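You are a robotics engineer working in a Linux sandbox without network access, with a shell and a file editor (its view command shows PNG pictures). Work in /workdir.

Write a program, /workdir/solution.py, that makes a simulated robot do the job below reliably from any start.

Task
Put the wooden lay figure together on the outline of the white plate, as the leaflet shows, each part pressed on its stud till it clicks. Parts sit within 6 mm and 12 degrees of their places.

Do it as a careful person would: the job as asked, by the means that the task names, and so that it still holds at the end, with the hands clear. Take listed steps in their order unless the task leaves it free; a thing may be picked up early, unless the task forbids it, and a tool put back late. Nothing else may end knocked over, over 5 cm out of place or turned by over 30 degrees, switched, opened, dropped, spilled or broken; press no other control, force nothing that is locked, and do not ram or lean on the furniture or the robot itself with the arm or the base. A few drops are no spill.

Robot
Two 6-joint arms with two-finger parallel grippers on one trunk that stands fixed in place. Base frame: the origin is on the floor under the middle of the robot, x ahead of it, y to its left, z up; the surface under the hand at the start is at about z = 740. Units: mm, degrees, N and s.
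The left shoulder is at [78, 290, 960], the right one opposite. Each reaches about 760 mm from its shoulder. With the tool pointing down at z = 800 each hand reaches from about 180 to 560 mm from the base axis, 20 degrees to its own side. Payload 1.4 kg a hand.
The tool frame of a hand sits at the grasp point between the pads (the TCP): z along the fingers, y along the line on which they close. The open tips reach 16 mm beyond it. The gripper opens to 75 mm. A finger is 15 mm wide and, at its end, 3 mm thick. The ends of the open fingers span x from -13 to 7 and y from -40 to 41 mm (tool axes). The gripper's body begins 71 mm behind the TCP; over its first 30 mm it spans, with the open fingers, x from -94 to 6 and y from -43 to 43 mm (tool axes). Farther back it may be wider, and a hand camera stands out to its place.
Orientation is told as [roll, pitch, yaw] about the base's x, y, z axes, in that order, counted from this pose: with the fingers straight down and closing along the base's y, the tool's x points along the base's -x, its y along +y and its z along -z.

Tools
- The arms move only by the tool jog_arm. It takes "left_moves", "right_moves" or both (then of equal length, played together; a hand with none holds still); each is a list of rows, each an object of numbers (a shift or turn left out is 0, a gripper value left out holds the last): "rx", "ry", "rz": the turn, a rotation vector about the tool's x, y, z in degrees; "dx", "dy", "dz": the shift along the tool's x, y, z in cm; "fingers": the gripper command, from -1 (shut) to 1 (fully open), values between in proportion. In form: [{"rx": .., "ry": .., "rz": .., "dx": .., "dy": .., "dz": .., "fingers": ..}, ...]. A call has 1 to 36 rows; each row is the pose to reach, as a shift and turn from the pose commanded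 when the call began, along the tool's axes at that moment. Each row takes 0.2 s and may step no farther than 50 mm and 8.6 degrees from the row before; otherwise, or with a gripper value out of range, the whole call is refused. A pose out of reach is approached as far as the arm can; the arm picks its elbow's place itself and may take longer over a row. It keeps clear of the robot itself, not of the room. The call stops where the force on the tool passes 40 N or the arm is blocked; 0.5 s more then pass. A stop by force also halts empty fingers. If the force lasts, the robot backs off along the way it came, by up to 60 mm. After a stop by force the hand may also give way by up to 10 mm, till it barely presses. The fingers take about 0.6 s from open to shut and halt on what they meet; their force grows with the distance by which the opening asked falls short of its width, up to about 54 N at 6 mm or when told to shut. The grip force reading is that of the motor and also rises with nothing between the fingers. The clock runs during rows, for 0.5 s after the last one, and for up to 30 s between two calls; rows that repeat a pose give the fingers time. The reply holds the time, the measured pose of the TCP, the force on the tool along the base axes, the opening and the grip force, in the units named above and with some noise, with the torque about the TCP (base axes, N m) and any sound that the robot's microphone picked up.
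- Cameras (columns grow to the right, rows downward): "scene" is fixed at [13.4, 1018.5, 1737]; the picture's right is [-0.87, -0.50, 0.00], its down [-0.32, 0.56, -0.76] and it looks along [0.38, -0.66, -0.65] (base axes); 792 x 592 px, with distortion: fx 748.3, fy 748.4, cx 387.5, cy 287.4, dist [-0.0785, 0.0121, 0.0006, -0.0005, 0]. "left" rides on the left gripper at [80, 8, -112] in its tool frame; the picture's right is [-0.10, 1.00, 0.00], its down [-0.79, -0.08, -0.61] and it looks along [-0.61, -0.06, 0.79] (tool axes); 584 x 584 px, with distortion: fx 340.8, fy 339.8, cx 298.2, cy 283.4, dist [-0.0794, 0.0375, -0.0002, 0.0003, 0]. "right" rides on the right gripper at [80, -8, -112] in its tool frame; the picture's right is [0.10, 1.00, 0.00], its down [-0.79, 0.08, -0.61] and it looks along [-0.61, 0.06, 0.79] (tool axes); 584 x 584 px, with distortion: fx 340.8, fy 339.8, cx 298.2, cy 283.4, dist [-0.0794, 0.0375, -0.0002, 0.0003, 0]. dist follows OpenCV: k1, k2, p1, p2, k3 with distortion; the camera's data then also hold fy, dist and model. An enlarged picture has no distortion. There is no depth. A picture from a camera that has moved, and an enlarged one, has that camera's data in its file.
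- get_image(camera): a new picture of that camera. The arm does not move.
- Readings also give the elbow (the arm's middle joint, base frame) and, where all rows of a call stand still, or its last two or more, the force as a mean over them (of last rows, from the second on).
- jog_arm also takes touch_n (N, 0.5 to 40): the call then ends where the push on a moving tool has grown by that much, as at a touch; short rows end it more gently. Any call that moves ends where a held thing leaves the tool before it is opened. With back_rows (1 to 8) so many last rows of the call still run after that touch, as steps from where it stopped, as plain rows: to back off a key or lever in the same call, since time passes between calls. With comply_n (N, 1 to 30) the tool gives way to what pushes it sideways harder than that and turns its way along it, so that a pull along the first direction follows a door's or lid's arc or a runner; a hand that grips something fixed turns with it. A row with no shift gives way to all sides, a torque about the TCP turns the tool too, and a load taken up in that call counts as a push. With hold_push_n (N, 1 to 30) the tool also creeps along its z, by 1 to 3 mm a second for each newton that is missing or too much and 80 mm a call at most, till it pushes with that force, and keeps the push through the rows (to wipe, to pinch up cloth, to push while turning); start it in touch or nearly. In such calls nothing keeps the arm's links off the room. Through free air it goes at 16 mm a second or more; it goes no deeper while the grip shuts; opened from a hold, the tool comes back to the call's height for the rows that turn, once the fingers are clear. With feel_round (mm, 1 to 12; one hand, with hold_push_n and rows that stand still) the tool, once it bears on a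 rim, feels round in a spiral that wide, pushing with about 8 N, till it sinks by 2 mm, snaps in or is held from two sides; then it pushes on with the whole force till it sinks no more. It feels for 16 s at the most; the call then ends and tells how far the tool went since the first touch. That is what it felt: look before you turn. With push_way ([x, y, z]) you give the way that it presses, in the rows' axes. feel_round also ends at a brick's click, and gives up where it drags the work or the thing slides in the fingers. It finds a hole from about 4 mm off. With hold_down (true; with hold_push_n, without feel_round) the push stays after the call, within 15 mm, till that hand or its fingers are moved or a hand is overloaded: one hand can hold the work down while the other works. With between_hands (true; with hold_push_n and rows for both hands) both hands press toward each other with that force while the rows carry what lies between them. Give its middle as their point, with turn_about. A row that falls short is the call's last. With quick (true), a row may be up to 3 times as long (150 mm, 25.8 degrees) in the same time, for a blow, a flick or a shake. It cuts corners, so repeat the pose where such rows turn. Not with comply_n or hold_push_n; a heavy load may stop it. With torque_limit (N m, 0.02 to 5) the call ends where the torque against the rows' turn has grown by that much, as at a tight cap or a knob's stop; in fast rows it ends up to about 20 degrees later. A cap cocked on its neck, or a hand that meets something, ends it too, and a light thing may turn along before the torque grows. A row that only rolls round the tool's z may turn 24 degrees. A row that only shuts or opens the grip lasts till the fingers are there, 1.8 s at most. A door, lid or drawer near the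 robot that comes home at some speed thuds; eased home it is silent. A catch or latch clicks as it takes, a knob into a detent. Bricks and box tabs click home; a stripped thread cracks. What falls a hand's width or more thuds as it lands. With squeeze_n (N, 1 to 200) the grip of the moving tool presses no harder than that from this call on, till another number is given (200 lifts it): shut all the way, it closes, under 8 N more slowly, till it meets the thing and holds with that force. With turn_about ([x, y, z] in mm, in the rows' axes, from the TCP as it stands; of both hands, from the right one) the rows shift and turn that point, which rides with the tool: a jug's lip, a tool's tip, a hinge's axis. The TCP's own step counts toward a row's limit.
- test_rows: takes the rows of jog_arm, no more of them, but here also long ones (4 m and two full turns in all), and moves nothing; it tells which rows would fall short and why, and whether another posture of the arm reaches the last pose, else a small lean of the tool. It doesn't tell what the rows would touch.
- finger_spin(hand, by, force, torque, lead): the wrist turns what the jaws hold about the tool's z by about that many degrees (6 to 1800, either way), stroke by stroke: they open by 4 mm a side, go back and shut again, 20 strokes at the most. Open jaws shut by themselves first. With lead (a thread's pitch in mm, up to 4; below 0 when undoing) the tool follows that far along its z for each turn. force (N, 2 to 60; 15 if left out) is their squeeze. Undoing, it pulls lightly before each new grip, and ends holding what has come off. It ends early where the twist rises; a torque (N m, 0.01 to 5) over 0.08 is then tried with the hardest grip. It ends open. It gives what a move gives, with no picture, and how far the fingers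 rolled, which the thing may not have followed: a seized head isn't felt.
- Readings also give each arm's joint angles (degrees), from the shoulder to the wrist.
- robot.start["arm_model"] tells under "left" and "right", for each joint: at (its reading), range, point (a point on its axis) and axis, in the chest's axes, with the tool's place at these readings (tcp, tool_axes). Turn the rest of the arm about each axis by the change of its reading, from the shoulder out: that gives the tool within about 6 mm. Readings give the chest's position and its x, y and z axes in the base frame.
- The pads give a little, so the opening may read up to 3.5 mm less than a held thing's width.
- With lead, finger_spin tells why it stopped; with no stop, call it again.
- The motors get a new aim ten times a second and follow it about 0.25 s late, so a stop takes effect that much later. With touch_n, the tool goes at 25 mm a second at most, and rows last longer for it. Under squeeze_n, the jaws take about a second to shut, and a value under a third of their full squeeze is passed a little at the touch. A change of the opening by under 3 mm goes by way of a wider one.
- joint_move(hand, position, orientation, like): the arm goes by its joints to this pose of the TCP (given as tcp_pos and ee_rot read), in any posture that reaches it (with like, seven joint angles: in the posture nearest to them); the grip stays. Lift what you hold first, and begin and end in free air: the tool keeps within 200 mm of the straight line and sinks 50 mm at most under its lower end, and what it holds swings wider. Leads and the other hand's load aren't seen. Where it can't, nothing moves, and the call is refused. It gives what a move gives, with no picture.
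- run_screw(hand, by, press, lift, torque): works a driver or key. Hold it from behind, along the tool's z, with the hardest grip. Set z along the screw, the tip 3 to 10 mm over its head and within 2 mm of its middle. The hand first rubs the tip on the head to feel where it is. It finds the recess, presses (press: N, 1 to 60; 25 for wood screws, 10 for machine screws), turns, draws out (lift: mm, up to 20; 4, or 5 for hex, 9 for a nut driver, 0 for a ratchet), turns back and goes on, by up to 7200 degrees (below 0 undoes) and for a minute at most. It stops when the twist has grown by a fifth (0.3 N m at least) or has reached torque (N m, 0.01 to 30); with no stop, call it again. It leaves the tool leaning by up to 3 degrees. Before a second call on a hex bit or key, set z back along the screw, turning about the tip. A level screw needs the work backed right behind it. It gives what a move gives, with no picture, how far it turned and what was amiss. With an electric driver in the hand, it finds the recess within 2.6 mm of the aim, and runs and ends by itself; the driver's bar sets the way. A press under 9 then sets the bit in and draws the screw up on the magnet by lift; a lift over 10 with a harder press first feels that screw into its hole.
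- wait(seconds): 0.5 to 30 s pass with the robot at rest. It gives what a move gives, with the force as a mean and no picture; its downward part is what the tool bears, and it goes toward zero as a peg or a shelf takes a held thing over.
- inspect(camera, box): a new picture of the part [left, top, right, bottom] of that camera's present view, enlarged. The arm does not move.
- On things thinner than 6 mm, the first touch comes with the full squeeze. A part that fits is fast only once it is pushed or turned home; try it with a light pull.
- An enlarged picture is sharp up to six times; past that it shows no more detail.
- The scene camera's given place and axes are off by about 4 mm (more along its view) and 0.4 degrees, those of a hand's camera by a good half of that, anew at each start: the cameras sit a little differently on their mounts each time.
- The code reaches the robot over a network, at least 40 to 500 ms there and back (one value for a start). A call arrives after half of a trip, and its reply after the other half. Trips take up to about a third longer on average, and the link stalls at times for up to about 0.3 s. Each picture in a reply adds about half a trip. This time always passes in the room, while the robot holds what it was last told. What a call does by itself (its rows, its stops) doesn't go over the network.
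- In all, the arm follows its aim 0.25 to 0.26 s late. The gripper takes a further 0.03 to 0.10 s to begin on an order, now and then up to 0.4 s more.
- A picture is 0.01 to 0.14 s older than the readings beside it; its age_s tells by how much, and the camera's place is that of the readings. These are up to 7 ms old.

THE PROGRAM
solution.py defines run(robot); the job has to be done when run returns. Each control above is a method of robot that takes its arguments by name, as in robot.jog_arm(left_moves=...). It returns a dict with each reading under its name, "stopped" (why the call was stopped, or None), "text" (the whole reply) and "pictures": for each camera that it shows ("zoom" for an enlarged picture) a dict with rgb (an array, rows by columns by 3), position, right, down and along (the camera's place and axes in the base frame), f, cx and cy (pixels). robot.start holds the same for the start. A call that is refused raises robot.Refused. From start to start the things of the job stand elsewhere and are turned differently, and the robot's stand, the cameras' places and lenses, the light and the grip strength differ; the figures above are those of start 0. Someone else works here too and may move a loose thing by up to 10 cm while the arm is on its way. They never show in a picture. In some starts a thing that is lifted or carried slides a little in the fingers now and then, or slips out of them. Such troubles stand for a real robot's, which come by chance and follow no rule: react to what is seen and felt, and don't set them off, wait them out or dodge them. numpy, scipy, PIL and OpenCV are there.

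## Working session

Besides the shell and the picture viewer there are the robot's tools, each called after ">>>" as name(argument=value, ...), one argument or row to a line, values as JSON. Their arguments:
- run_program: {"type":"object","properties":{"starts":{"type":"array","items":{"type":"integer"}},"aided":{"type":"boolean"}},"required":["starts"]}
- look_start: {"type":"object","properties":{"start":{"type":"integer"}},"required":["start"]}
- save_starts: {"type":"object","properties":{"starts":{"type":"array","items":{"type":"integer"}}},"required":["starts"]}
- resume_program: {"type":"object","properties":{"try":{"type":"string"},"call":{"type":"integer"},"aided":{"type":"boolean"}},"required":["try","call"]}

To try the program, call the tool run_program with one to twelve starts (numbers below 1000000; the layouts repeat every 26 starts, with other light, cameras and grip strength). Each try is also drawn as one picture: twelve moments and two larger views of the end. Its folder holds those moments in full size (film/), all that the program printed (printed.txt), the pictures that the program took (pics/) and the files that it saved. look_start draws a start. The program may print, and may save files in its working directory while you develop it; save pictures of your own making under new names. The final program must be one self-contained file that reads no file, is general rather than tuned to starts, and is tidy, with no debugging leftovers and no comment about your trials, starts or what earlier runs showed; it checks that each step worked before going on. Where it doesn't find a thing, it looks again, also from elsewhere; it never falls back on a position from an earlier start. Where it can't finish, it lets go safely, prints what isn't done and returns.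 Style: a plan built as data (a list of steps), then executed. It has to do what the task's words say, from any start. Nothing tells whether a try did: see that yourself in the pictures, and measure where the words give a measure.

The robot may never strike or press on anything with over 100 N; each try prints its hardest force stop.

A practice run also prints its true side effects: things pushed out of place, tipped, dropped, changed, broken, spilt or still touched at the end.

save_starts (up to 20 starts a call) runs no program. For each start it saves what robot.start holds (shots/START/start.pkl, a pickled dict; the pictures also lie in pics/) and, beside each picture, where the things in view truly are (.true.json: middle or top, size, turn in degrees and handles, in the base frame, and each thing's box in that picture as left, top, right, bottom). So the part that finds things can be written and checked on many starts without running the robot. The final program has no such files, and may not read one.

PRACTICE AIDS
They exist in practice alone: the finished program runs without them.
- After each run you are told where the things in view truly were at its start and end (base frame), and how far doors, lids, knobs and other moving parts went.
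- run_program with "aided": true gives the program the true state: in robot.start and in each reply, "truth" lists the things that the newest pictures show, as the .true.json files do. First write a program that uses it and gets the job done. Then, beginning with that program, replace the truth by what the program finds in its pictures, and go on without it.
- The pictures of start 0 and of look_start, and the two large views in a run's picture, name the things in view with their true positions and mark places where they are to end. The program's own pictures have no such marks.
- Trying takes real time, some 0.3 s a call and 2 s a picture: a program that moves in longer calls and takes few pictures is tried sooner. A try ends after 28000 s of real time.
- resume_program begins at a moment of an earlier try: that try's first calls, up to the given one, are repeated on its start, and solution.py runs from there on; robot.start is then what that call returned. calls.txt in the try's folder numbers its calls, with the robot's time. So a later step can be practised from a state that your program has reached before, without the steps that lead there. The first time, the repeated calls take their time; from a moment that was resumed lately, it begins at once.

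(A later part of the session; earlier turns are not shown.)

```bash
cd /workdir; cat src/f_plate.py src/b_kit.py
```

```text
# ------------------------------------------------------------------------------------------ finding the plate

BOARD_SIZE = np.array([901, 341])
ROOM_CORNERS = (130, -800), (982, 800)  # of the part of the table that matters
WARM = .13  # wood and the bag are warmer in colour than table, board and plate by more than this


def plate_guesses(view, count=3):
    """Likely poses of the plate: its printed figure is matched to the picture as seen from above."""
    cell, origin = 4., np.array([150., -550])
    grid = np.stack(np.meshgrid(np.arange(200), np.arange(275)), -1) * cell + origin
    pixels = view.project(np.concatenate([grid, np.full((275, 200, 1), PLATE_TOP)], -1))
    grey = cv2.remap(view.image(1.).min(2), pixels.astype(np.float32), None, cv2.INTER_LINEAR)
    white = np.percentile(grey[view.inside(pixels)], 98)
    above = np.clip((grey / white - .6) / .35, 0, 1).astype(np.float32)

    def bands(picture):
        return cv2.GaussianBlur(picture, (0, 0), 1) - .85 * cv2.GaussianBlur(picture, (0, 0), 4)

    above, guesses = cv2.copyMakeBorder(bands(above), *[70] * 4, cv2.BORDER_CONSTANT), []
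    for angle in range(-180, 180, 3):
        drawing = np.zeros((141, 141), np.float32)
        for figure, shade in [(np.c_[PLATE_CORNERS, np.zeros(4)], 1.)] + [(f, .6) for f in PLATE.figures]:
            corners = (figure @ turn(Z * angle).T)[:, :2] / cell + 70
            cv2.fillPoly(drawing, [(corners * 16).astype(np.int32)], shade, shift=4)
        _, score, _, at = cv2.minMaxLoc(cv2.matchTemplate(above, bands(drawing), cv2.TM_CCORR))
        guesses.append((score, level_pose(*(origin + cell * np.array(at)), PLATE_TOP, angle)))
    best = []
    for _, T in sorted(guesses, key=lambda g: -g[0]):
        if all(gap(T, other)[0] > 20 or gap(T, other)[1] > 8 for other in best):
            best.append(T)
    return best[:count]


def fit_plate(views, sigma):
    fits = [view.fit([(PLATE, HERE)], T, sigma, (8, 6, 4, 3, 2, 2))
            for view in views for T in plate_guesses(view)]
    return max(fits, key=lambda fit: fit.share)


def disc(radius):
    span = np.arange(-int(radius), int(radius) + 1)
    return (np.hypot(*np.meshgrid(span, span)) <= radius + .45).astype(np.uint8)


def from_above(view, picture, points):
    """The picture's values at a grid of points; not a number where the camera can't see them."""
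    local = apply(inv(view.T), points)
    pixels = view.pixels(local).astype(np.float32)
    values = cv2.remap(np.where(view.blocked(), np.nan, picture).astype(np.float32), pixels, None, cv2.INTER_LINEAR)
    return np.where(view.inside(pixels) & (local[..., 2] > 30), values, np.nan)


class Bench:
    """The board that the plate lies on and the table's near edge, in the frame of the plate as it lay at first."""

    def __init__(self, views, plate):
        self.frame = plate
        xs, ys = np.arange(-760, 760, 2.), np.arange(-480, 300, 2.)

        def rises(cue, z, axis, band):
            """How steadily the cue rises at each place along one axis, taken over a band of the other."""
            layers = np.array([from_above(view, cue(view), self.grid(xs, ys, z)) for view in views])
            layers = layers[:, band] if axis == 0 else np.swapaxes(layers, 1, 2)[:, band]
            steps = np.ma.masked_invalid(np.gradient(layers, axis=2)).reshape(-1, layers.shape[2])
            return np.convolve(steps.clip(-.05, .05).filled(0).sum(0) / (steps.count(0) + 30), [1, 2, 1], "same")

        def dark_stretch(places, first, last, axis):
            """Where the board begins along an axis; it is darker than the table, and the plate lies on it."""
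            fits = np.interp(places + BOARD_SIZE[axis], places, last) - first
            holds = (places < PLATE_CORNERS[0, axis] + 15) & (places + BOARD_SIZE[axis] > PLATE_CORNERS[2, axis] - 15)
            return places[holds][fits[holds].argmax()]

        (x0, y0), (x1, y1) = PLATE_CORNERS[0], PLATE_CORNERS[2]
        sides = rises(View.shade, BOARD_TOP, 0, (ys > y0 - 60) & (ys < y1 - 10))
        left = dark_stretch(xs, sides, sides, 0)
        width = (xs > left) & (xs < left + BOARD_SIZE[0])
        beside = width & ((xs < x0 - 15) | (xs > x1 + 15))
        front = dark_stretch(ys, rises(View.shade, TABLE_TOP, 1, beside), rises(View.shade, BOARD_TOP, 1, beside), 1)
        self.low = np.array([left, front])
        self.high = self.low + BOARD_SIZE
        ahead = (ys < front - 14) & (ys > front - 120)
        self.edge = ys[ahead][rises(View.warmth, TABLE_TOP, 1, width)[ahead].argmin()]
        self.backdrop = self.heights_behind(views)

    def heights_behind(self, views):
        """The heights, mm by mm, of the table and of the big things behind the board; they rise as the leaflet leans."""
        cell = 4
        grid = np.stack([*np.meshgrid(*(np.arange(*ends, cell) + cell / 2 for ends in zip(*ROOM_CORNERS)))], -1)
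        grid = np.dstack([grid, np.full(grid.shape[:2], TABLE_TOP)])
        off_board, behind = self.outside(grid, self.frame)[0], apply(inv(self.frame), grid)[..., 1] > PLATE_CORNERS[2, 1] + 12
        table, layers = (off_board > 10) & (off_board < 70) & ~behind, []
        for view in views:
            cues = [np.ma.masked_invalid(from_above(view, cue, grid)) for cue in (view.shade() / .2, view.warmth() / WARM)]
            layers.append(np.ma.maximum(*(cue - np.ma.median(cue[table]) for cue in cues)))
        odd = cv2.morphologyEx(((np.ma.median(layers, 0).filled(0) > 1) & behind).astype(np.uint8), cv2.MORPH_CLOSE, disc(1))
        big = cv2.dilate(cv2.morphologyEx(odd, cv2.MORPH_OPEN, np.ones((15, 19))), disc(2))
        depth = cell * np.maximum.accumulate(big, 1).cumsum(1, float)
        return np.kron(TABLE_TOP + np.minimum(2.6 * depth + 20 * (depth > 0), 300), np.ones((cell, cell))).astype(np.float32)

    def grid(self, xs, ys, z):
        return apply(self.frame, np.stack(np.broadcast_arrays(xs, ys[:, None], z - PLATE_TOP), -1))

    def outside(self, points, plate):
        """How far the points lie outside the board, and outside the plate (below 0: inside)."""
        boxes = (self.frame, self.low, self.high), (plate, PLATE_CORNERS[0], PLATE_CORNERS[2])
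        plans = [(apply(inv(T), points)[..., :2], low, high) for T, low, high in boxes]
        return [np.maximum(low - xy, xy - high).max(-1) for xy, low, high in plans]

    def level(self, points, plate):
        off_board, off_plate = self.outside(points, plate)
        return np.where(off_plate < 0, PLATE_TOP, np.where(off_board < 0, BOARD_TOP, TABLE_TOP))

    def flat_under(self, points, plate, margin):
        """Whether all the points stand over one level, clear of its edges."""
        sides = [(d.max(-1) < -margin, d.min(-1) > margin) for d in self.outside(points, plate)]
        return sides[1][0] | sides[1][1] & (sides[0][0] | sides[0][1])

    def rested(self, part, T, plate):
        corners = apply(T, part.corners)
        return shifted(T, Z * (self.level(corners, plate) - corners[:, 2]).max())

    def clutter(self, view, plate):
        """The pixels that may be of wood without being a part: the floor and the sides of board and plate."""
        far = [[x, y, TABLE_TOP - PLATE_TOP] for x in (-1500, 1500) for y in (self.edge + 2, self.edge - 900)]
        pieces = [apply(self.frame, far)]
        for T, low, high, top in ((self.frame, self.low, self.high, -9), (plate, PLATE_CORNERS[0], PLATE_CORNERS[2], 0)):
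            corners = np.array([low, [high[0], low[1]], high, [low[0], high[1]]])
            for a, b in zip(corners, np.roll(corners, -1, 0)):
                out = np.cross([*unit(b - a), 0], Z)[:2]
                if (apply(inv(T), view.T[:3, 3])[:2] - a) @ out > 0:
                    pieces.append(apply(T, prism([a - 2 * out, a + 2 * out, b - 2 * out, b + 2 * out], top - 9, top)))
        return view.painted(pieces)
# ------------------------------------------------------------------------------------------------- the kit

LUG_RADIUS, LUG_TOP, EYE_BOTTOM, EYE_TOP, HOLE_RADIUS = 8.0, 7.5, 7.7, 15.5, 3.25
STUD_RADIUS, STUD_TOP, PLATE_STUD_TOP, BODY_START = 2.95, 15.0, 17.0, 9.5
PLATE_CORNERS = np.array([[-226, -95.6], [243.8, -95.6], [243.8, 99], [-226, 99]])
PELVIS_PLAN = np.array([[-20, 17], [-20, -17], [6, -27], [15, -24], [15, 24], [6, 27]])

# Bodies: half widths at nine even stations; height at the start, the highest point and the end; the share of
# the height up to which the sides stand upright.
BODIES = {
    "waist": ([11, 12, 12.7, 13, 13, 13, 12.7, 12, 11], (17.6, 19, 17.6), .48),
    "chest": ([14, 17.1, 20, 22.8, 25, 26.3, 26.9, 26.7, 26], (18, 22, 20), .5),
    "neck": ([7.4, 7.2, 7.05, 7, 7, 7, 7.05, 7.2, 7.4], (17, 17, 17), .47),
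    "head": ([7, 10.5, 12.9, 14.3, 14.9, 14.7, 13.9, 11.4, 7.2], (18, 22, 18), .44),
    "thigh": ([9.5, 11.1, 11.9, 11.8, 11.5, 10.8, 10, 9.1, 8], (18, 20, 16.8), .51),
    "shin": ([8.1, 9.4, 10, 9.8, 9.5, 8.8, 8, 7.2, 6.45], (16.7, 18, 15.6), .52),
    "foot": ([7, 7.85, 8.45, 8.8, 8.95, 8.7, 7.9, 6.4, 4.1], (15.2, 16, 14), .58),
    "upper arm": ([8, 8.8, 9.3, 9.45, 9.35, 9.1, 8.75, 8.15, 7.5], (16.7, 18, 16.2), .52),
    "forearm": ([7.05, 7.85, 8.35, 8.45, 8.15, 7.65, 7.2, 6.6, 6], (15.8, 17, 14.9), .59),
    "hand": ([6, 7, 7.75, 8, 8, 8, 7.75, 7, 6], (14, 16, 14), .59),
    "bag": ([12, 12.95, 13.9, 14.75, 15.6, 16.3, 16.9, 17.5, 18], (14.8, 16, 16), .65),
}

# The leaflet, step by step: the part, what it is pressed onto, where its eye and its far end lie on the outline
# (origin at the plate's stud, x towards the feet), and where its own studs stand.
LEAFLET = [
    ("wooden pelvis", None, (0, 0), (25, 0), [(-30, 0), (25, -18), (25, 18)]),
    ("wooden waist", "wooden pelvis", (-30, 0), (-66, 2), [(-66, 2)]),
    ("wooden chest", "wooden waist", (-66, 2), (-130, 3), [(-130, 3), (-112, -36), (-112, 41)]),
    ("wooden neck", "wooden chest", (-130, 3), (-160, 1), [(-160, 1)]),
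    ("wooden head", "wooden neck", (-160, 1), (-207, -2), []),
    ("dark thigh", "wooden pelvis", (25, 18), (103, 44), [(103, 44)]),
    ("pale thigh", "wooden pelvis", (25, -18), (106, -31), [(106, -31)]),
    ("dark shin", "dark thigh", (103, 44), (184, 34), [(184, 34)]),
    ("pale shin", "pale thigh", (106, -31), (188, -36), [(188, -36)]),
    ("dark foot", "dark shin", (184, 34), (222, 45), []),
    ("pale foot", "pale shin", (188, -36), (225, -50), []),
    ("dark upper arm", "wooden chest", (-112, 41), (-64, 80), [(-64, 80)]),
    ("pale upper arm", "wooden chest", (-112, -36), (-62, -72), [(-62, -72)]),
    ("dark forearm", "dark upper arm", (-64, 80), (-13, 62), [(-13, 62)]),
    ("pale forearm", "pale upper arm", (-62, -72), (-8, -68), [(-8, -68)]),
    ("dark hand", "dark forearm", (-13, 62), (23, 72), []),
    ("pale hand", "pale forearm", (-8, -68), (34, -68), [(34, -68)]),
    ("red bag", "pale hand", (34, -68), (73, -68), []),
]

RIM, CREASE, LINE, BORDER = range(4)  # kinds of contour: against the background, within a part, printed, the plate's edge


def ring(centre, radius, z, n=28):
    a = np.arange(n) * 2 * np.pi / n
    return np.c_[centre[0] + radius * np.cos(a), centre[1] + radius * np.sin(a), np.full(n, z)]


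def prism(plan, z0, z1):
    return np.array([[*p[:2], z] for p in plan for z in (z0, z1)], float)


def bar(a, b, z0, z1):
    side = 5 * np.cross(Z, unit([*(b - a)[:2], 0]))[:2]
    return prism([a[:2] + side, a[:2] - side, b[:2] + side, b[:2] - side], z0, z1)


def stud(at, bottom, top):
    return np.vstack([ring(at, STUD_RADIUS, bottom, 12), ring(at, STUD_RADIUS, top - 2.5, 12), ring(at, 1.45, top, 12)])


def along(polygon, step):
    """Evenly spaced points and tangents round a closed polygon."""
    points, tangents = [], []
    for a, b in zip(polygon, np.roll(polygon, -1, 0)):
        n = max(1, round(norm(b - a) / step))
        points.append(a + np.outer((np.arange(n) + .5) / n, b - a))
        tangents.append(np.tile(unit(b - a), (n, 1)))
    return np.vstack(points), np.vstack(tangents)


class Solid:
    """A convex piece."""

    def __init__(self, points):
        self.hull = ConvexHull(points)
        self.points = self.hull.points[self.hull.vertices]
        self.planes = np.unique(self.hull.equations.round(3), axis=0)
        self.centre = (self.points.min(0) + self.points.max(0)) / 2
        self.radius = norm(self.points - self.centre, axis=1).max()

    def depth(self, points):
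        """How far outside the points lie (below 0: inside)."""
        return (points @ self.planes[:, :3].T + self.planes[:, 3]).max(-1)

    def crossed(self, points, eye, grow):
        """Which lines of sight meet the piece: in front of their point, and anywhere."""
        front, anywhere = np.zeros((2, len(points)), bool)
        rays = eye - points
        off = norm(np.cross(self.centre - points, rays), axis=1) / norm(rays, axis=1)
        k = np.flatnonzero(off < self.radius + grow + .1)
        if len(k):
            start = points[k] @ self.planes[:, :3].T + self.planes[:, 3]
            rate = rays[k] @ self.planes[:, :3].T + 1e-9
            t = (grow - start) / rate
            enter, leave = np.where(rate < 0, t, -9).max(1), np.where(rate > 0, t, 9).min(1)
            anywhere[k] = enter < leave
            front[k] = anywhere[k] & (leave > 0) & (enter < 1) | (start.max(1) < .1)
        return front, anywhere

    def skin(self, density=3):
        """Points strewn over the surface, so many to the square mm."""
        a, b, c = np.moveaxis(self.hull.points[self.hull.simplices], 1, 0)
        k = np.repeat(np.arange(len(a)), np.ceil(density * norm(np.cross(b - a, c - a), axis=1) / 2).astype(int))
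        weights = np.random.default_rng(0).dirichlet([1, 1, 1], len(k)).T[..., None]
        return np.vstack([self.points, weights[0] * a[k] + weights[1] * b[k] + weights[2] * c[k]])

    def edges(self, step):
        """Rows of point, tangent, the normals of the two faces and length along the piece's edges."""
        hull, rows = self.hull, []
        normals = hull.equations[:, :3]
        for face, (corners, neighbours) in enumerate(zip(hull.simplices, hull.neighbors)):
            for k, other in enumerate(neighbours):
                if other > face and normals[face] @ normals[other] < .99999:
                    a, b = hull.points[corners[k - 1]], hull.points[corners[k - 2]]
                    length = norm(b - a)
                    n = max(1, round(length / step))
                    rest = [*((b - a) / length), *normals[face], *normals[other], length / n]
                    rows += [[*(a + (i + .5) / n * (b - a)), *rest] for i in range(n)]
        return np.array(rows)


@dataclass
class Contour:
    points: np.ndarray
    normals: np.ndarray  # across both the edge and the line of sight, outwards
    kinds: np.ndarray
    lengths: np.ndarray

    def __getitem__(self, k):
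        return Contour(self.points[k], self.normals[k], self.kinds[k], self.lengths[k])

    def moved(self, T):
        return Contour(apply(T, self.points), self.normals @ T[:3, :3].T, self.kinds, self.lengths)

    @staticmethod
    def of(points, tangents, outwards, kinds, lengths, eye):
        normals = unit(np.cross(tangents, eye - points))
        normals *= np.where((normals * outwards).sum(1) < 0, -1, 1)[:, None]
        return Contour(points, normals, kinds, lengths)

    @staticmethod
    def joined(contours):
        return Contour(*(np.concatenate(field) for field in zip(*(vars(c).values() for c in contours))))


class Shape:
    """Convex pieces, with the rims of a hole through them at the given heights."""

    def __init__(self, pieces, hole=()):
        self.solids = [Solid(p) for p in pieces]
        self.corners = np.vstack([s.points for s in self.solids])
        self.middle = (self.corners.min(0) + self.corners.max(0)) / 2
        self.radius = norm(self.corners - self.middle, axis=1).max()
        edges = [s.edges(1.0) for s in self.solids]
        owners = [np.full(len(e), i) for i, e in enumerate(edges)]
        for z, up in zip(hole, (-Z, Z)):
            points, tangents = along(ring((0, 0), HOLE_RADIUS, z, 20), 9)
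            edges.append(np.c_[points, tangents, np.tile([*up, *up, 1.5], (len(points), 1))])
            owners.append(np.full(len(points), -1))
        self.edge, self.owner = np.vstack(edges), np.concatenate(owners)
        self.sharp = ((self.edge[:, 6:9] * self.edge[:, 9:12]).sum(1) < .6) | (self.owner < 0)

    @cached_property
    def skin(self):
        return np.vstack([s.skin() for s in self.solids])

    def pieces(self, T, grow=0.):
        return [apply(T, s.points + grow * unit(s.points - s.centre) if grow else s.points) for s in self.solids]

    def hides(self, points, eye, grow):
        hidden = np.zeros(len(points), bool)
        rays = eye - points
        k = np.flatnonzero(norm(np.cross(self.middle - points, rays), axis=1) < (self.radius + grow) * norm(rays, axis=1))
        if len(k):
            for solid in self.solids:
                hidden[k] |= solid.crossed(points[k], eye, grow)[0]
        return hidden

    def contour(self, eye):
        rays = eye - self.edge[:, :3]
        first, second = (self.edge[:, 6:9] * rays).sum(1) > 0, (self.edge[:, 9:12] * rays).sum(1) > 0
        k = np.flatnonzero((first != second) | (self.sharp & first & second))
        edge, owner, rim = self.edge[k], self.owner[k], (first != second)[k]
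        seen = np.ones(len(k), bool)
        for i, solid in enumerate(self.solids):
            others = np.flatnonzero((owner != i) & seen)
            lifted = edge[others, :3] + .2 * edge[others, 6:9] * (owner[others, None] < 0)
            front, anywhere = solid.crossed(lifted, eye, -.05)
            seen[others[front]] = False
            rim[others[anywhere]] = False
        edge = edge[seen]
        return Contour.of(edge[:, :3], edge[:, 3:6], edge[:, 6:9] + edge[:, 9:12], np.where(rim[seen], RIM, CREASE),
                          edge[:, 12], eye)


class Part(Shape):
    """A part in its own frame: the origin under its eye, x along it, z up."""

    def __init__(self, name, parent, eye, end, studs):
        self.name, self.parent = name, parent
        shade, self.kind = name.split(" ", 1)
        self.colour = "pale" if shade == "wooden" else shade
        way = np.subtract(end, eye)
        self.length = norm(way)
        self.seat = pose(turn(Z * np.degrees(np.arctan2(way[1], way[0]))), [*eye, 0])
        self.studs = [apply(inv(self.seat), [*s, 0]) for s in studs]
        if self.kind == "pelvis":
            self.plan, hole = PELVIS_PLAN, (0, 20)
            top = self.plan.mean(0) + .8 * (self.plan - self.plan.mean(0))
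            pieces = [np.vstack([prism(self.plan, 0, 15.2), prism(top, 20, 20)])]
        else:
            widths, heights, upright = BODIES[self.kind]
            xs = np.linspace(BODY_START, self.length - (BODY_START if studs else 0), 9)
            self.plan = np.vstack([np.c_[xs, np.negative(widths)], np.c_[xs, widths][::-1]])
            hole = EYE_BOTTOM, EYE_TOP
            pieces = [self.body(xs, np.array(widths), heights, upright),
                      prism(ring((0, 0), LUG_RADIUS, 0), EYE_BOTTOM, EYE_TOP), bar(4 * X, 11.5 * X, EYE_BOTTOM, EYE_TOP)]
        for at in self.studs:
            inwards = -np.sign(at[1]) * Y if abs(at[1]) > 30 else -np.sign(at[0]) * X
            pieces += [prism(ring(at, LUG_RADIUS, 0), 0, LUG_TOP), stud(at, LUG_TOP, STUD_TOP),
                       bar(at, at + 16 * inwards, 0, LUG_TOP)]
        super().__init__(pieces, hole)

    @staticmethod
    def body(xs, widths, heights, upright):
        peak = widths.argmax()
        ends = np.where(np.arange(9) < peak, 0, -1)
        swell = (widths - widths[ends]) / np.maximum(widths[peak] - widths[ends], 1e-6)
        low = np.array(heights)[ends]
        arc, sections = np.linspace(0, np.pi, 11), []
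        for x, w, h in zip(xs, widths, low + swell.clip(0, 1) * (heights[1] - low)):
            dome = h * (upright + (1 - upright) * np.sin(arc))
            sections += [np.c_[np.full(11, x), w * np.cos(arc), dome], [[x, w, 0], [x, -w, 0]]]
        return np.vstack(sections)


class Plate(Shape):
    """The white plate: its printed outline, its edges and its stud."""

    def __init__(self, parts):
        super().__init__([stud((0, 0), 0, PLATE_STUD_TOP)])
        self.figures = [apply(p.seat, np.c_[p.plan, np.zeros(len(p.plan))]) for p in parts]
        self.figures += [ring(p.seat[:2, 3], 7.92, 0, 36) for p in parts]
        lines = [along(f, 1.5) for f in self.figures]
        border = along(np.c_[PLATE_CORNERS, np.zeros(4)], 3)
        self.points, self.tangents = (np.vstack(x) for x in zip(*lines, border))
        self.kinds = np.where(np.arange(len(self.points)) < len(self.points) - len(border[0]), LINE, BORDER)

    def contour(self, eye):
        return Contour.of(self.points, self.tangents, np.cross(self.tangents, Z), self.kinds,
                          np.full(len(self.points), 1.5), eye)


PARTS = {row[0]: Part(*row) for row in LEAFLET}
PLATE = Plate(PARTS.values())
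```

```bash
cd /workdir; cat src/d_vision.py dev/drive.py dev/surv.py; cat tmp/t4.py tmp/t1.py
```

```text
# -------------------------------------------------------------------------------------- fitting to pictures


WARMTH = np.array([1, .45], np.float32)  # weights of red over green and of green over blue


def camera_pose(picture):
    R = np.array([picture["right"], picture["down"], picture["along"]], float).T
    return pose(Rotation.from_matrix(R).as_matrix(), picture["position"])


@dataclass
class Fit:
    T: np.ndarray
    share: float  # of the contour in sight that lies on an edge of the picture
    seen: float  # length of that contour
    spread: np.ndarray  # covariance of the turn and the shift
    score: float = 0.  # takes in how well the silhouette fits as well


class View:
    """An enlarged (so undistorted) picture and the best known pose of its camera."""

    def __init__(self, picture, T=None):
        self.f, self.centre = picture["f"], np.array([picture["cx"], picture["cy"]])
        self.rgb = np.ascontiguousarray(picture["rgb"])
        self.size = np.array(self.rgb.shape[1::-1])
        self.T = camera_pose(picture) if T is None else T
        self.blind = []  # shapes and poses, in the camera's frame, that block the view
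        self.tone = np.log(self.rgb.astype(np.float32) + 12)
        self.smoothed = {}

    def image(self, blur):
        if blur not in self.smoothed:
            self.smoothed[blur] = cv2.GaussianBlur(np.sqrt(self.rgb.astype(np.float32) + 4), (0, 0), blur)
        return self.smoothed[blur]

    def pixels(self, local):
        return local[..., :2] / np.maximum(local[..., 2:], 1) * self.f + self.centre

    def project(self, points):
        return self.pixels(apply(inv(self.T), points))

    def inside(self, pixels, border=3):
        return ((pixels > border) & (pixels < self.size - 1 - border)).all(-1)

    def on_level(self, pixels, z):
        rays = np.concatenate([(pixels - self.centre) / self.f, np.ones_like(pixels[..., :1])], -1) @ self.T[:3, :3].T
        return self.T[:3, 3] + rays * (z - self.T[2, 3]) / np.minimum(rays[..., 2:], -1e-3)

    def shade(self):
        return self.tone[..., 1]

    def warmth(self):
        return -np.diff(cv2.GaussianBlur(self.tone, (0, 0), .8), axis=2) @ WARMTH

    def painted(self, pieces):
        """The pixels that convex pieces cover."""
        mask = np.zeros(self.rgb.shape[:2], np.uint8)
        for piece in pieces:
            local = apply(inv(self.T), piece)
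            ahead, behind = local[local[:, 2] >= 25], local[local[:, 2] < 25]
            if len(ahead):
                cuts = ahead[:, None] + (behind - ahead[:, None]) * (25 - ahead[:, None, 2:]) / (behind - ahead[:, None])[..., 2:]
                pixels = self.pixels(np.vstack([ahead, cuts.reshape(-1, 3)]))
                cv2.fillConvexPoly(mask, cv2.convexHull(pixels.round().astype(np.int32)), 1)
        return mask > 0

    def blocked(self):
        return self.painted([piece for shape, at in self.blind for piece in shape.pieces(self.T @ at, 2.5)])

    def outline(self, group, T, others=()):
        """What the camera sees of a group of placed shapes at the pose T, in the group's frame."""
        to_camera = inv(self.T) @ T
        eye = inv(to_camera)[:3, 3]
        blockers = [(s, inv(to_camera) @ at, 1.2) for s, at in self.blind] + [(s, inv(T) @ at, .6) for s, at in others]
        found = []
        for shape, at in group:
            middle = apply(to_camera @ at, shape.middle)
            if shape is not PLATE and not self.inside(self.pixels(middle), -self.f * shape.radius / max(middle[2], 1)):
                continue
            contour = shape.contour(apply(inv(at), eye)).moved(at)
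            local = apply(to_camera, contour.points)
            contour = contour[self.inside(self.pixels(local)) & (local[:, 2] > 30) & (local[:, 2] < 4000)]
            for other, where, grow in blockers + [(s, w, .6) for s, w in group if s is not shape]:
                back = inv(where)
                contour = contour[~other.hides(apply(back, contour.points), apply(back, eye), grow)]
            found.append(contour)
        return Contour.joined(found) if found else Contour(np.zeros((0, 3)), np.zeros((0, 3)), np.zeros(0), np.zeros(0))

    def profiles(self, contour, T, reach):
        """Edge strength across each contour point, out to reach pixels to both sides."""
        to_camera = inv(self.T) @ T
        local = apply(to_camera, contour.points)
        normals = unit((contour.normals @ to_camera[:3, :3].T)[:, :2])
        step = .5 if reach <= 4 else 1. if reach <= 12 else 2.
        offsets = np.arange(-reach - 3 * step, reach + 3.1 * step, step)
        places = self.pixels(local)[:, None] + offsets[:, None] * normals[:, None]
        values = cv2.remap(self.image(max(.8, .8 * step)), places.astype(np.float32), None, cv2.INTER_LINEAR,
                           borderMode=cv2.BORDER_REPLICATE)
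        slope = values[:, 4:-2] - values[:, 2:-4]
        strength = np.sqrt((slope ** 2).sum(2))
        kinds = contour.kinds[:, None]
        if reach > 4:
            warmer_inside = slope[..., 2] - slope[..., 0]
            strength = np.where(kinds == RIM, (2 * warmer_inside).clip(0) + .4 * strength, strength)
        grey = values.sum(2)
        line = (grey[:, :-6] + grey[:, 6:] - 2 * grey[:, 3:-3]).clip(0) * .3
        strength = np.where(kinds == LINE, line if reach <= 12 else slope.sum(2).clip(0) * .6, strength)
        return local, normals, offsets[3:-3], strength

    def edges(self, contour, T, reach):
        """For each contour point: the way to the likeliest edge in pixels, and that edge's strength."""
        local, normals, offsets, strength = self.profiles(contour, T, reach)
        peaks = np.zeros_like(strength)
        peaks[:, 1:-1] = strength[:, 1:-1] * (strength[:, 1:-1] >= np.maximum(strength[:, :-2], strength[:, 2:]))
        k = (np.sqrt(peaks) * np.exp(-.5 * (offsets / reach) ** 2)).argmax(1).clip(1, len(offsets) - 2)
        rows = np.arange(len(k))
        a, b, c = strength[rows, k - 1], strength[rows, k], strength[rows, k + 1]
        way = offsets[k] + (offsets[1] - offsets[0]) * np.clip(.5 * (a - c) / np.minimum(a - 2 * b + c, -1e-6), -.5, .5)
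        return local, normals, way, peaks[rows, k]

    def fit(self, group, T, sigma, reaches=(10, 6, 4, 3, 2), pivot=None, others=(), prior=None):
        """Refines the pose of a group.  sigma: how far it may turn and shift from the prior about the pivot."""
        prior = T if prior is None else prior
        pivot = group[0][0].middle if pivot is None else pivot
        stiffness = np.diag(1 / np.square(np.broadcast_to(sigma, 6).astype(float)))
        contour = drawn = None
        for reach in reaches:
            if contour is None or gap(drawn, T)[0] > 1.5 or gap(drawn, T)[1] > 2:
                contour, drawn = self.outline(group, T, others), T
            used = contour if reach <= 4 else contour[contour.kinds != CREASE]
            if len(used.points) < 12:
                return Fit(T, 0, 0, inv(stiffness))
            local, normals, way, strength = self.edges(used, T, reach)
            push = np.c_[normals, -(normals * local[:, :2]).sum(1) / local[:, 2]] * (self.f / local[:, 2:])
            push = push @ self.T[:3, :3].T
            centre = apply(T, pivot)
            J = np.c_[np.radians(np.cross(apply(T, used.points) - centre, push)), push]
            strayed = np.r_[turn_of(T[:3, :3] @ prior[:3, :3].T), centre - apply(prior, pivot)]
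            trust = (strength > .1) * used.lengths * np.where(used.kinds == CREASE, .6, 1) / max(1, reach / 3) ** 2
            change = np.zeros(6)
            for softness in (.6, .4, .25, .25, .25):
                weights = trust / (1 + ((way - J @ change) / (softness * reach)) ** 2)
                information = J.T @ (J * weights[:, None]) + stiffness
                change = np.linalg.solve(information, J.T @ (weights * way) - stiffness @ strayed)
            T = shifted(turned_about(centre, turn(change[:3])), change[3:]) @ T
        good = (np.abs(way - J @ change) < .8) * np.minimum(strength / .5, 1)
        return Fit(T, good @ used.lengths / used.lengths.sum(), used.lengths.sum(), inv(information))

    def slides(self, group, T, reach, others=(), count=3):
        """Poses that shift and roll the group's image, by up to reach pixels, onto the picture's edges."""
        contour = self.outline(group, T, others)
        contour = contour[contour.kinds != CREASE]
        contour = contour[::len(contour.points) // 400 + 1]
        if len(contour.points) < 12:
            return [T]
        cell = max(2, round(reach / 16))
        small = cv2.resize(self.image(.6 * cell), None, fx=1 / cell, fy=1 / cell, interpolation=cv2.INTER_AREA)
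        n = int(reach / cell) + 1
        slopes = np.stack([cv2.Sobel(small, cv2.CV_32F, *d, scale=.25) for d in ((1, 0), (0, 1))], -1)
        cues = np.stack([2 * (slopes[:, :, 2] - slopes[:, :, 0]), slopes.sum(2)])
        cues = np.pad(cues / (norm(cues, axis=-1, keepdims=True) + .5), ((0, 0), (n, n), (n, n), (0, 0)))
        windows = np.lib.stride_tricks.sliding_window_view(cues, (2 * n + 1, 2 * n + 1), (1, 2))
        to_camera = inv(self.T) @ T
        middle = apply(to_camera, contour.points).mean(0)
        tries = []
        for roll in (0, -3, 3) if reach > 25 else (0,):
            for scale in (1, .95, 1.05) if reach > 25 else (1,):
                moved = shifted(pose(turn(roll * unit(middle))), (scale - 1) * middle) @ to_camera
                pixels = self.pixels(apply(moved, contour.points))
                k = self.inside(pixels, cell)
                normals = unit((contour.normals[k] @ moved[:3, :3].T)[:, :2]).astype(np.float32)
                column, row = (pixels[k] / cell).astype(int).T
                agree = np.einsum("nkij,nk->nij", windows[(contour.kinds[k] != RIM) * 1, row, column], normals)
                either = contour.kinds[k] == BORDER
                agree[either] = np.abs(agree[either])
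                score = (agree.clip(0) ** 2).sum(0)
                for _ in range(count):
                    i, j = np.unravel_index(score.argmax(), score.shape)
                    tries.append((score[i, j], np.array([j - n, i - n]) * cell, moved))
                    score[max(i - 3, 0):i + 4, max(j - 3, 0):j + 4] = 0
        best = []
        for _, shift, moved in sorted(tries, key=lambda t: -t[0]):
            if all(norm(shift - other) > 3 * cell for other, _ in best):
                aim = np.r_[middle[:2] / middle[2] + shift / self.f, 1]
                best.append((shift, self.T @ pose(turn_between(unit(middle), unit(aim))) @ moved))
        return [T for _, T in best[:count]]

    def search(self, group, T, sigma, reach, enough=.7, **options):
        """Fits a group that may lie up to reach pixels from where it is expected."""
        best = None
        for start in self.slides(group, T, reach, options.get("others", ())):
            fit = self.fit(group, start, sigma, (16, 12, 8, 6, 4, 3, 2), prior=T, **options)
            if best is None or fit.share > best.share:
                best = fit
            if best.share > enough:
                break
        return best


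from aid import *
import aid, traceback, functools, sys, resource
CLOCK=[time.time()]; JOB=[None]; PIC=[0]
def log(*a): print('[%d %4.0f]'%(JOB[0].robot.n if JOB[0] else 0,time.time()-CLOCK[0]),*a,flush=True)
def wrap(cls,name,after=None,before=None):
    f=getattr(cls,name)
    @functools.wraps(f)
    def g(s,*a,**k):
        if before: before(s,*a,**k)
        r=f(s,*a,**k)
        if after: after(s,r,*a,**k)
        return r
    setattr(cls,name,g)
def keep(view,items,name):
    PIC[0]+=1; os.makedirs('dbg',exist_ok=True); cv2.imwrite('dbg/%04d_%s.jpg'%(JOB[0].robot.n,name.replace(' ','_')),overlay(view,items),[1,88])
    nm=lambda sh:getattr(sh,'name','plate' if sh is PLATE else 'gripper')
    with open('fits.pkl','ab') as f: pickle.dump(dict(n=JOB[0].robot.n,tag=name,f=view.f,centre=view.centre,cam=view.T,width=JOB[0].busy and JOB[0].busy.width,blind=[(nm(a),b) for a,b in view.blind],
        group=[(nm(a),b) for a,b in items[0][0]],T=items[0][1],others=[(nm(a),b) for a,b in (items[0][2] if len(items[0])>2 else [])],png=cv2.imencode('.jpg',view.rgb[:,:,::-1],[1,97])[1]),f)
LAST={}
wrap(View,'fit',lambda s,r,*a,**k:LAST.setdefault('fits',[]).append(r))
def best():
    f=max(LAST.pop('fits',[Fit(I4,0,0,0)]),key=lambda f:f.share); return '%.2f/%.0f'%(f.share,f.seen)
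def clear(*a,**k): LAST.pop('fits',None)
def b_sight(s,arm,view,*a,**k): clear(); LAST['rel']=inv(s.plate)@arm.tool
def a_sight(s,r,arm,view,*a,**k):
    log('   sight',arm.hand[0],r,best(),twist_between(LAST['rel'],inv(s.plate)@arm.tool))
    if not r or k.get('bare_first'): keep(view,[([(PLATE,I4)]+[(PARTS[n],T) for n,T in s.placed.items()],s.plate)],'sight')
wrap(World,'sight_plate',a_sight,b_sight)
def a_refit(s,r,view,name,T,*a):
    log('   refit',name,best(),None if r is None else twist_between(T,r)); keep(view,[([(PARTS[name],I4)],T if r is None else r)],'refit_'+name)
wrap(World,'refit',a_refit,clear)
def b_load(s,*a,**k): clear(); LAST['G']=s.load.tool
def a_load(s,r,arm,view,*a):
    log('   load',r,best(),twist_between(I4,LAST['G']@inv(s.load.tool))); b=view.blind.pop(); keep(view,[([(s.load.part,I4)],view.T@b[1])],'load_'+s.load.part.name); view.blind.append(b)
wrap(World,'refit_load',a_load,b_load)
def b_pl(s,view,name,*a): clear(); LAST['P']=s.placed[name]
def a_pl(s,r,view,name,*a):
    d=twist_between(LAST['P'],s.placed[name])[2:5]; log('   placed',name,r,best(),d,'off',np.array(s.off_outline(name)))
    if not r or abs(d).max()>1.2: keep(view,[([(PARTS[name],I4)],s.plate@s.placed[name],s.things(name))],'placed_'+name)
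wrap(Job,'refit_placed',a_pl,b_pl)
def a_study(s,r,spot,names):
    o=sorted(r,key=lambda k:-r[k].score); log('   study',spot.round(),[(k,round(float(r[k].share),2),round(float(r[k].score),2),int(tilt(r[k].T))) for k in o[:2]])
wrap(World,'study',a_study)
def a_plan(s,r,name,later=None):
    arm,g,o,lim=r; T=s.loose[name]; tip=apply(g.T,[1.2,0,16])
    log(' plan',name,arm.hand,'at',T[:3,3].round(),'tilt %.0f'%tilt(T),'tip',tip,'lean %.0f'%np.degrees(np.arcsin(-g.T[2,0])),'w %.1f open %.1f cost %.1f'%(g.width,o,g.cost),'slack %.0f'%arm.slack(T@g.T),'direct' if lim else 'staged')
wrap(Job,'pick_plan',a_plan)
wrap(Job,'put_down_plan',lambda s,r,*a,**k:log('   spot cost %.1f'%r[0],None if r[1] is None else r[1][:3,3].round()))
wrap(Job,'seating',lambda s,r,name:log('   seating',np.array(r)))
wrap(Job,'insert',lambda s,r,name,*a:log(' inserted',name,name in s.placed,'open',s.open_joints(),'of',len(s.placed)),lambda s,name,*a:log(' insert',name,s.busy.hand,'slack %.0f'%s.busy.slack(s.plate@s.seat_of(name)@s.load.tool)))
RNG=np.random.default_rng()
def b_press(s,name,force): LAST['press']=[]; LAST['s0']=len(s.sounds); LAST['new']=not s.clicked(name)
def a_press(s,r,name,force): log(' pressed',name,s.busy.hand,'style',1,'new' if LAST['new'] else 'again','limit',force,'heard','+'.join(s.sounds[LAST['s0']:]) or '-','open',s.open_joints(),'steps',LAST.pop('press'),'down',r)
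wrap(Job,'press',a_press,b_press)
def b_nudge(s,by,**k): LAST['z0']=s.read[2,3]; LAST['f0']=s.force[2]
wrap(Arm,'nudge',lambda s,r,by,**k:'press' in LAST and LAST['press'].append(('%.1f '%LAST['f0'] if not LAST['press'] else '')+'%.1f/%.1f/%.1f'%(-by[2],LAST['z0']-s.read[2,3],s.force[2])),b_nudge)
wrap(World,'search',None,lambda s,name,near:log(' SEARCH',name,near.round()))
wrap(Arm,'grip',lambda s,r,o,**k:log('   grip %.1f -> %.1f'%(o,s.width),s.force,'aim',twist_between(s.read,s.aim)))
def a_seat(s,r,arm,n):
    mouth=EYE_BOTTOM*Z*bool(PARTS[n].parent); S=s.plate@s.seat_of(n); T=s.load.at(arm)
    log('     EYE',apply(T,mouth)-apply(S,mouth),'turn',twist_between(S,T)[:3]@S[:3,:3],'F',arm.force,r)
wrap(Job,'look_at_seat',a_seat)
wrap(Job,'hand_over',lambda s,r,g:log(' handed over'),lambda s,g:log(' HANDOVER',s.load.part.name))
wrap(Job,'slide',lambda s,r,n,arm,tool,at,way:log(' SLID',n,LAST['from'].round(),'to',apply(s.loose[n],PARTS[n].middle).round(),'tilt %.0f hd %.0f'%(tilt(s.loose[n]),heading(s.loose[n])),'at',at,'way',way,'tip',apply(tool,16*Z),'z',(100*tool[:3,2]).round()),lambda s,n,*a:LAST.update({'from':apply(s.loose[n],PARTS[n].middle)}))
wrap(Job,'unload',None,lambda s:log(' UNLOAD'))
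wrap(Job,'turn_joint',lambda s,r,n,a:log(' turned',n,s.off_outline(n),'heading off %.1f'%wrapped(heading(s.placed[n])-heading(PARTS[n].seat))),lambda s,n,a:log(' TURN JOINT',n,'by %.1f'%a,s.off_outline(n),'heading off %.1f'%wrapped(heading(s.placed[n])-heading(PARTS[n].seat))))
wrap(Job,'measure_figure',lambda s,r,n:log(' figure: unseen',r,'off',np.array([s.off_outline(n)[0] for n in s.placed])))
NOTES=[]
def noted(e,*a): Exception.__init__(e,*a); log('SETBACK',e); NOTES.append('%d %s'%(JOB[0].robot.n,e))
Setback.__init__=noted; PLAN=BUILDING+CLOSING
wrap(Arm,'find_fingers',lambda s,r:log('   fingers',r,best(),(s.mount@inv(s.camera))[:3,3]),clear)
class Late(Exception): pass
def late(*a,**k):
    if time.time()-CLOCK[0]>LAST['cap']: raise Late()
wrap(World,'travel',None,late)
def twist_test(s,joint,angle):
    if not LAST.get(joint): LAST[joint]=1; s.turn_joint(joint,angle); s.fasten(joint)
    s.straighten()
Job.twist_test=twist_test
def checkpoint(job,i):
    robot=job.robot; job.robot=None
    for a in job.arms: a.robot=None; a.reply=None
    os.makedirs('ck',exist_ok=True)
    st=dict(vars(job)); st['belief']=vars(job.belief); st['bench']=job.bench and vars(job.bench); st['busy']=job.busy and job.arms.index(job.busy)
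    st['arms']=[{k:v for k,v in vars(a).items() if k not in('belief','sounds')} for a in job.arms]; st['load']=None
    pickle.dump((st,i,robot.n),open('ck/%02d_%04d.pkl'%(i,robot.n),'wb'))
    job.robot=robot
    for a in job.arms: a.robot=robot
def restore(robot,path):
    st,i,n=pickle.load(open(path,'rb')); job=Job.__new__(Job); vars(job).update(st); job.robot=robot; robot.n=n
    job.belief=Belief(); vars(job.belief).update(st['belief'])
    job.bench=Bench.__new__(Bench); vars(job.bench).update(st['bench']); job.arms=[]
    r=robot.wait(seconds=.5)
    for d in st['arms']:
        a=Arm.__new__(Arm); vars(a).update(d); a.robot,a.belief,a.sounds=robot,job.belief,job.sounds; a.take(r); job.arms.append(a)
    job.busy=None if st['busy'] is None else job.arms[st['busy']]; job.load=st['load'] and (PARTS[st['load'][0]],st['load'][1])
    return job,i
def a_listen(s,r,reply):
    if LAST.get('deaf') and s.sounds.count('snap')>=LAST['deaf']:
        s.sounds.remove('snap'); LAST['deaf']=0; log(' DEAF to a snap'); NOTES.append('%d deaf'%JOB[0].robot.n)
wrap(Arm,'listen',a_listen)
def drive(robot,resume=None,stop=None,plan=None,style=None,cap=75,deaf=0):
    LAST['deaf']=deaf
    robot=Spy(robot); CLOCK[0]=time.time(); out=open('log.txt','w'); real=sys.stdout; sys.stdout=out; notes=NOTES; notes.clear(); LAST['cap']=60*cap; LAST['style']=style
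    job,first=restore(robot,resume) if resume else (Job(robot),0); JOB[0]=job
    try:
        for i,(step,*args) in list(enumerate(plan or PLAN))[first:stop]:
            if i: checkpoint(job,i)
            log('STEP',i,step,args)
            if job.attempt(step,*args): notes.append('GAVE UP'); [job.attempt(*c) for c in CLOSING if (step,) not in CLOSING]; break
    except Late: notes.append('LATE')
    except Exception: traceback.print_exc(file=out); notes.append(traceback.format_exc()[-300:])
    out.flush(); sys.stdout=real
    off=np.array([job.off_outline(n) for n in job.placed] or [[0,0]]).max(0)
    print('step %d placed %d open %d snaps %d pops %d off %.1f mm %.1f deg calls %d real %.0f cpu %.0f mem %d'%(i,len(job.placed),job.open_joints(),job.sounds.count('snap'),job.sounds.count('pop'),*off,robot.n,time.time()-CLOCK[0],time.process_time(),resource.getrusage(0).ru_maxrss//1024),*notes[:8],sep=' | ')
    return job
import load; load.FAILED_RECKONING=()
# the survey's views of a run, with the belief of its first checkpoint
from aid import *
import json
from poses import pictures,picture
def job_at(run,k=0):
    st,i,n=pickle.load(open(sorted(glob.glob(f'/workdir/runs/{run}/ck/*.pkl'))[k],'rb')); job=Job.__new__(Job); vars(job).update(st); job.belief=Belief(); vars(job.belief).update(st['belief'])
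    job.bench=Bench.__new__(Bench); vars(job.bench).update(st['bench']); job.arms=[]
    for d in st['arms']:
        a=Arm.__new__(Arm); vars(a).update(d); a.belief=job.belief; a.sounds=[]; a.belief.state[a.slots][24:]=0; job.arms.append(a)
    job.busy=None; job.pushes=[]; return job
def calls(run): return {int(l.split()[0]):l for l in open(f'/workdir/runs/{run}/calls.txt') if l.split()[0].isdigit()}
def view_at(job,run,n,hand,width=75):
    p=picture(pictures(run)[n]); a=job.arms[hand=='right']; a.read=camera_pose(p)@inv(a.mount); v=View(p,a.tool@a.camera); v.blind=[(gripper_shape(width),inv(a.camera))]; return v
def survey_views(run):
    job=job_at(run); out=[]
    for n,f in pictures(run).items():
        if json.load(open(f))['f']<345 and len(out)<6: out.append(view_at(job,run,n,'left' if len(out)<3 else 'right'))
    return job,out
def job_new(run,k):
    job0,views=survey_views(run); job=job_at(run,k); job.bench=Bench(views,job0.bench.frame); return job
import sys; sys.path.insert(0,'/workdir/dev')
from surv import *
run='040_start77'; ck=[i for i,f in enumerate(sorted(glob.glob(f'runs/{run}/ck/*'))) if '/12_' in f][0]
job=job_at(run,ck); job.loose.pop('dark foot'); ims=[]
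for n in (492,496,520,660):
    v=view_at(job,run,n,'right'); spot=np.array([320,-127,755.])
    p=Patch(v,spot,job.bench,job.plate,job.things(),WARM,False); parts=[PARTS['dark foot'],PARTS['dark hand']]
    G=p.guesses(parts,ASKEW); print(n,p.area,p.colours,[(round(g[0],2),g[1].kind,int(tilt(g[2]))) for g in G[:9]])
    for part in parts:
        fs=[p.refined(part,g[2],False) for g in G if g[1] is part][:4]; print('   ',part.kind,[(round(f.share,2),round(f.score,2),int(tilt(f.T)),apply(f.T,part.middle).round().tolist()) for f in fs])
        f=max(fs,key=lambda f:f.score); ims.append(cv2.resize(overlay(v,[([(part,I4)],f.T)]),(400,400)))
    ims.append(cv2.cvtColor(cv2.resize((p.image*255).astype(np.uint8),(400,400),interpolation=0),cv2.COLOR_GRAY2BGR))
cv2.imwrite('tmp/a.jpg',np.vstack([np.hstack(ims[i:i+3]) for i in range(0,9,3)]))
import sys; sys.path.insert(0,'/workdir/dev')
from surv import *
job=job_at('040_start75',2); name='wooden pelvis'; part=PARTS[name]; arm=job.arms[1]
T=job.loose[name]; print(arm.belief.state[30:48])
g=grasps_for(part,T); relief=job.relief(name); sl=arm.slack(T@g.T); ap=arm.slack(shifted(T@g.T,HOVER*Z))
pts=g.points(T); rooms=relief.room(pts)
print(len(sl))
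for k in np.argsort(-sl)[:25]:
    P=pts[k,0]; need=relief.widened[0][relief.cells(P)]+1.2-P[:,2]; j=need.argmax(); W=T@g.T[k]
    print('  w %.0f slack %.1f %.1f lean %.0f yaw %.0f tip'%(g.width[k],sl[k],ap[k],np.degrees(np.arccos(-W[2,2])),np.degrees(np.arctan2(W[1,2],W[0,2]))),apply(g.T[k],16*Z),'rooms',rooms[k],g.room[k],'need %.1f at'%need[j],apply(inv(W),P[j]),joints_for('right',W))
for lean in (45,50,53,56,60,65,70):
  for spin in (0,90,180):
    best=0
    for x in range(680,800,2):
        R=turn(-5*Z)@turn(-lean*Y)@turn(spin*Z)@DOWN; W=pose(R,np.array([x,-356,750])-R@(16*Z))
        if arm.slack(W)>2.5: best=x; low=apply(W,gripper_points(10))[:,2].min()
    print(lean,spin,best,low.round(),end=' | ')
  print()
```

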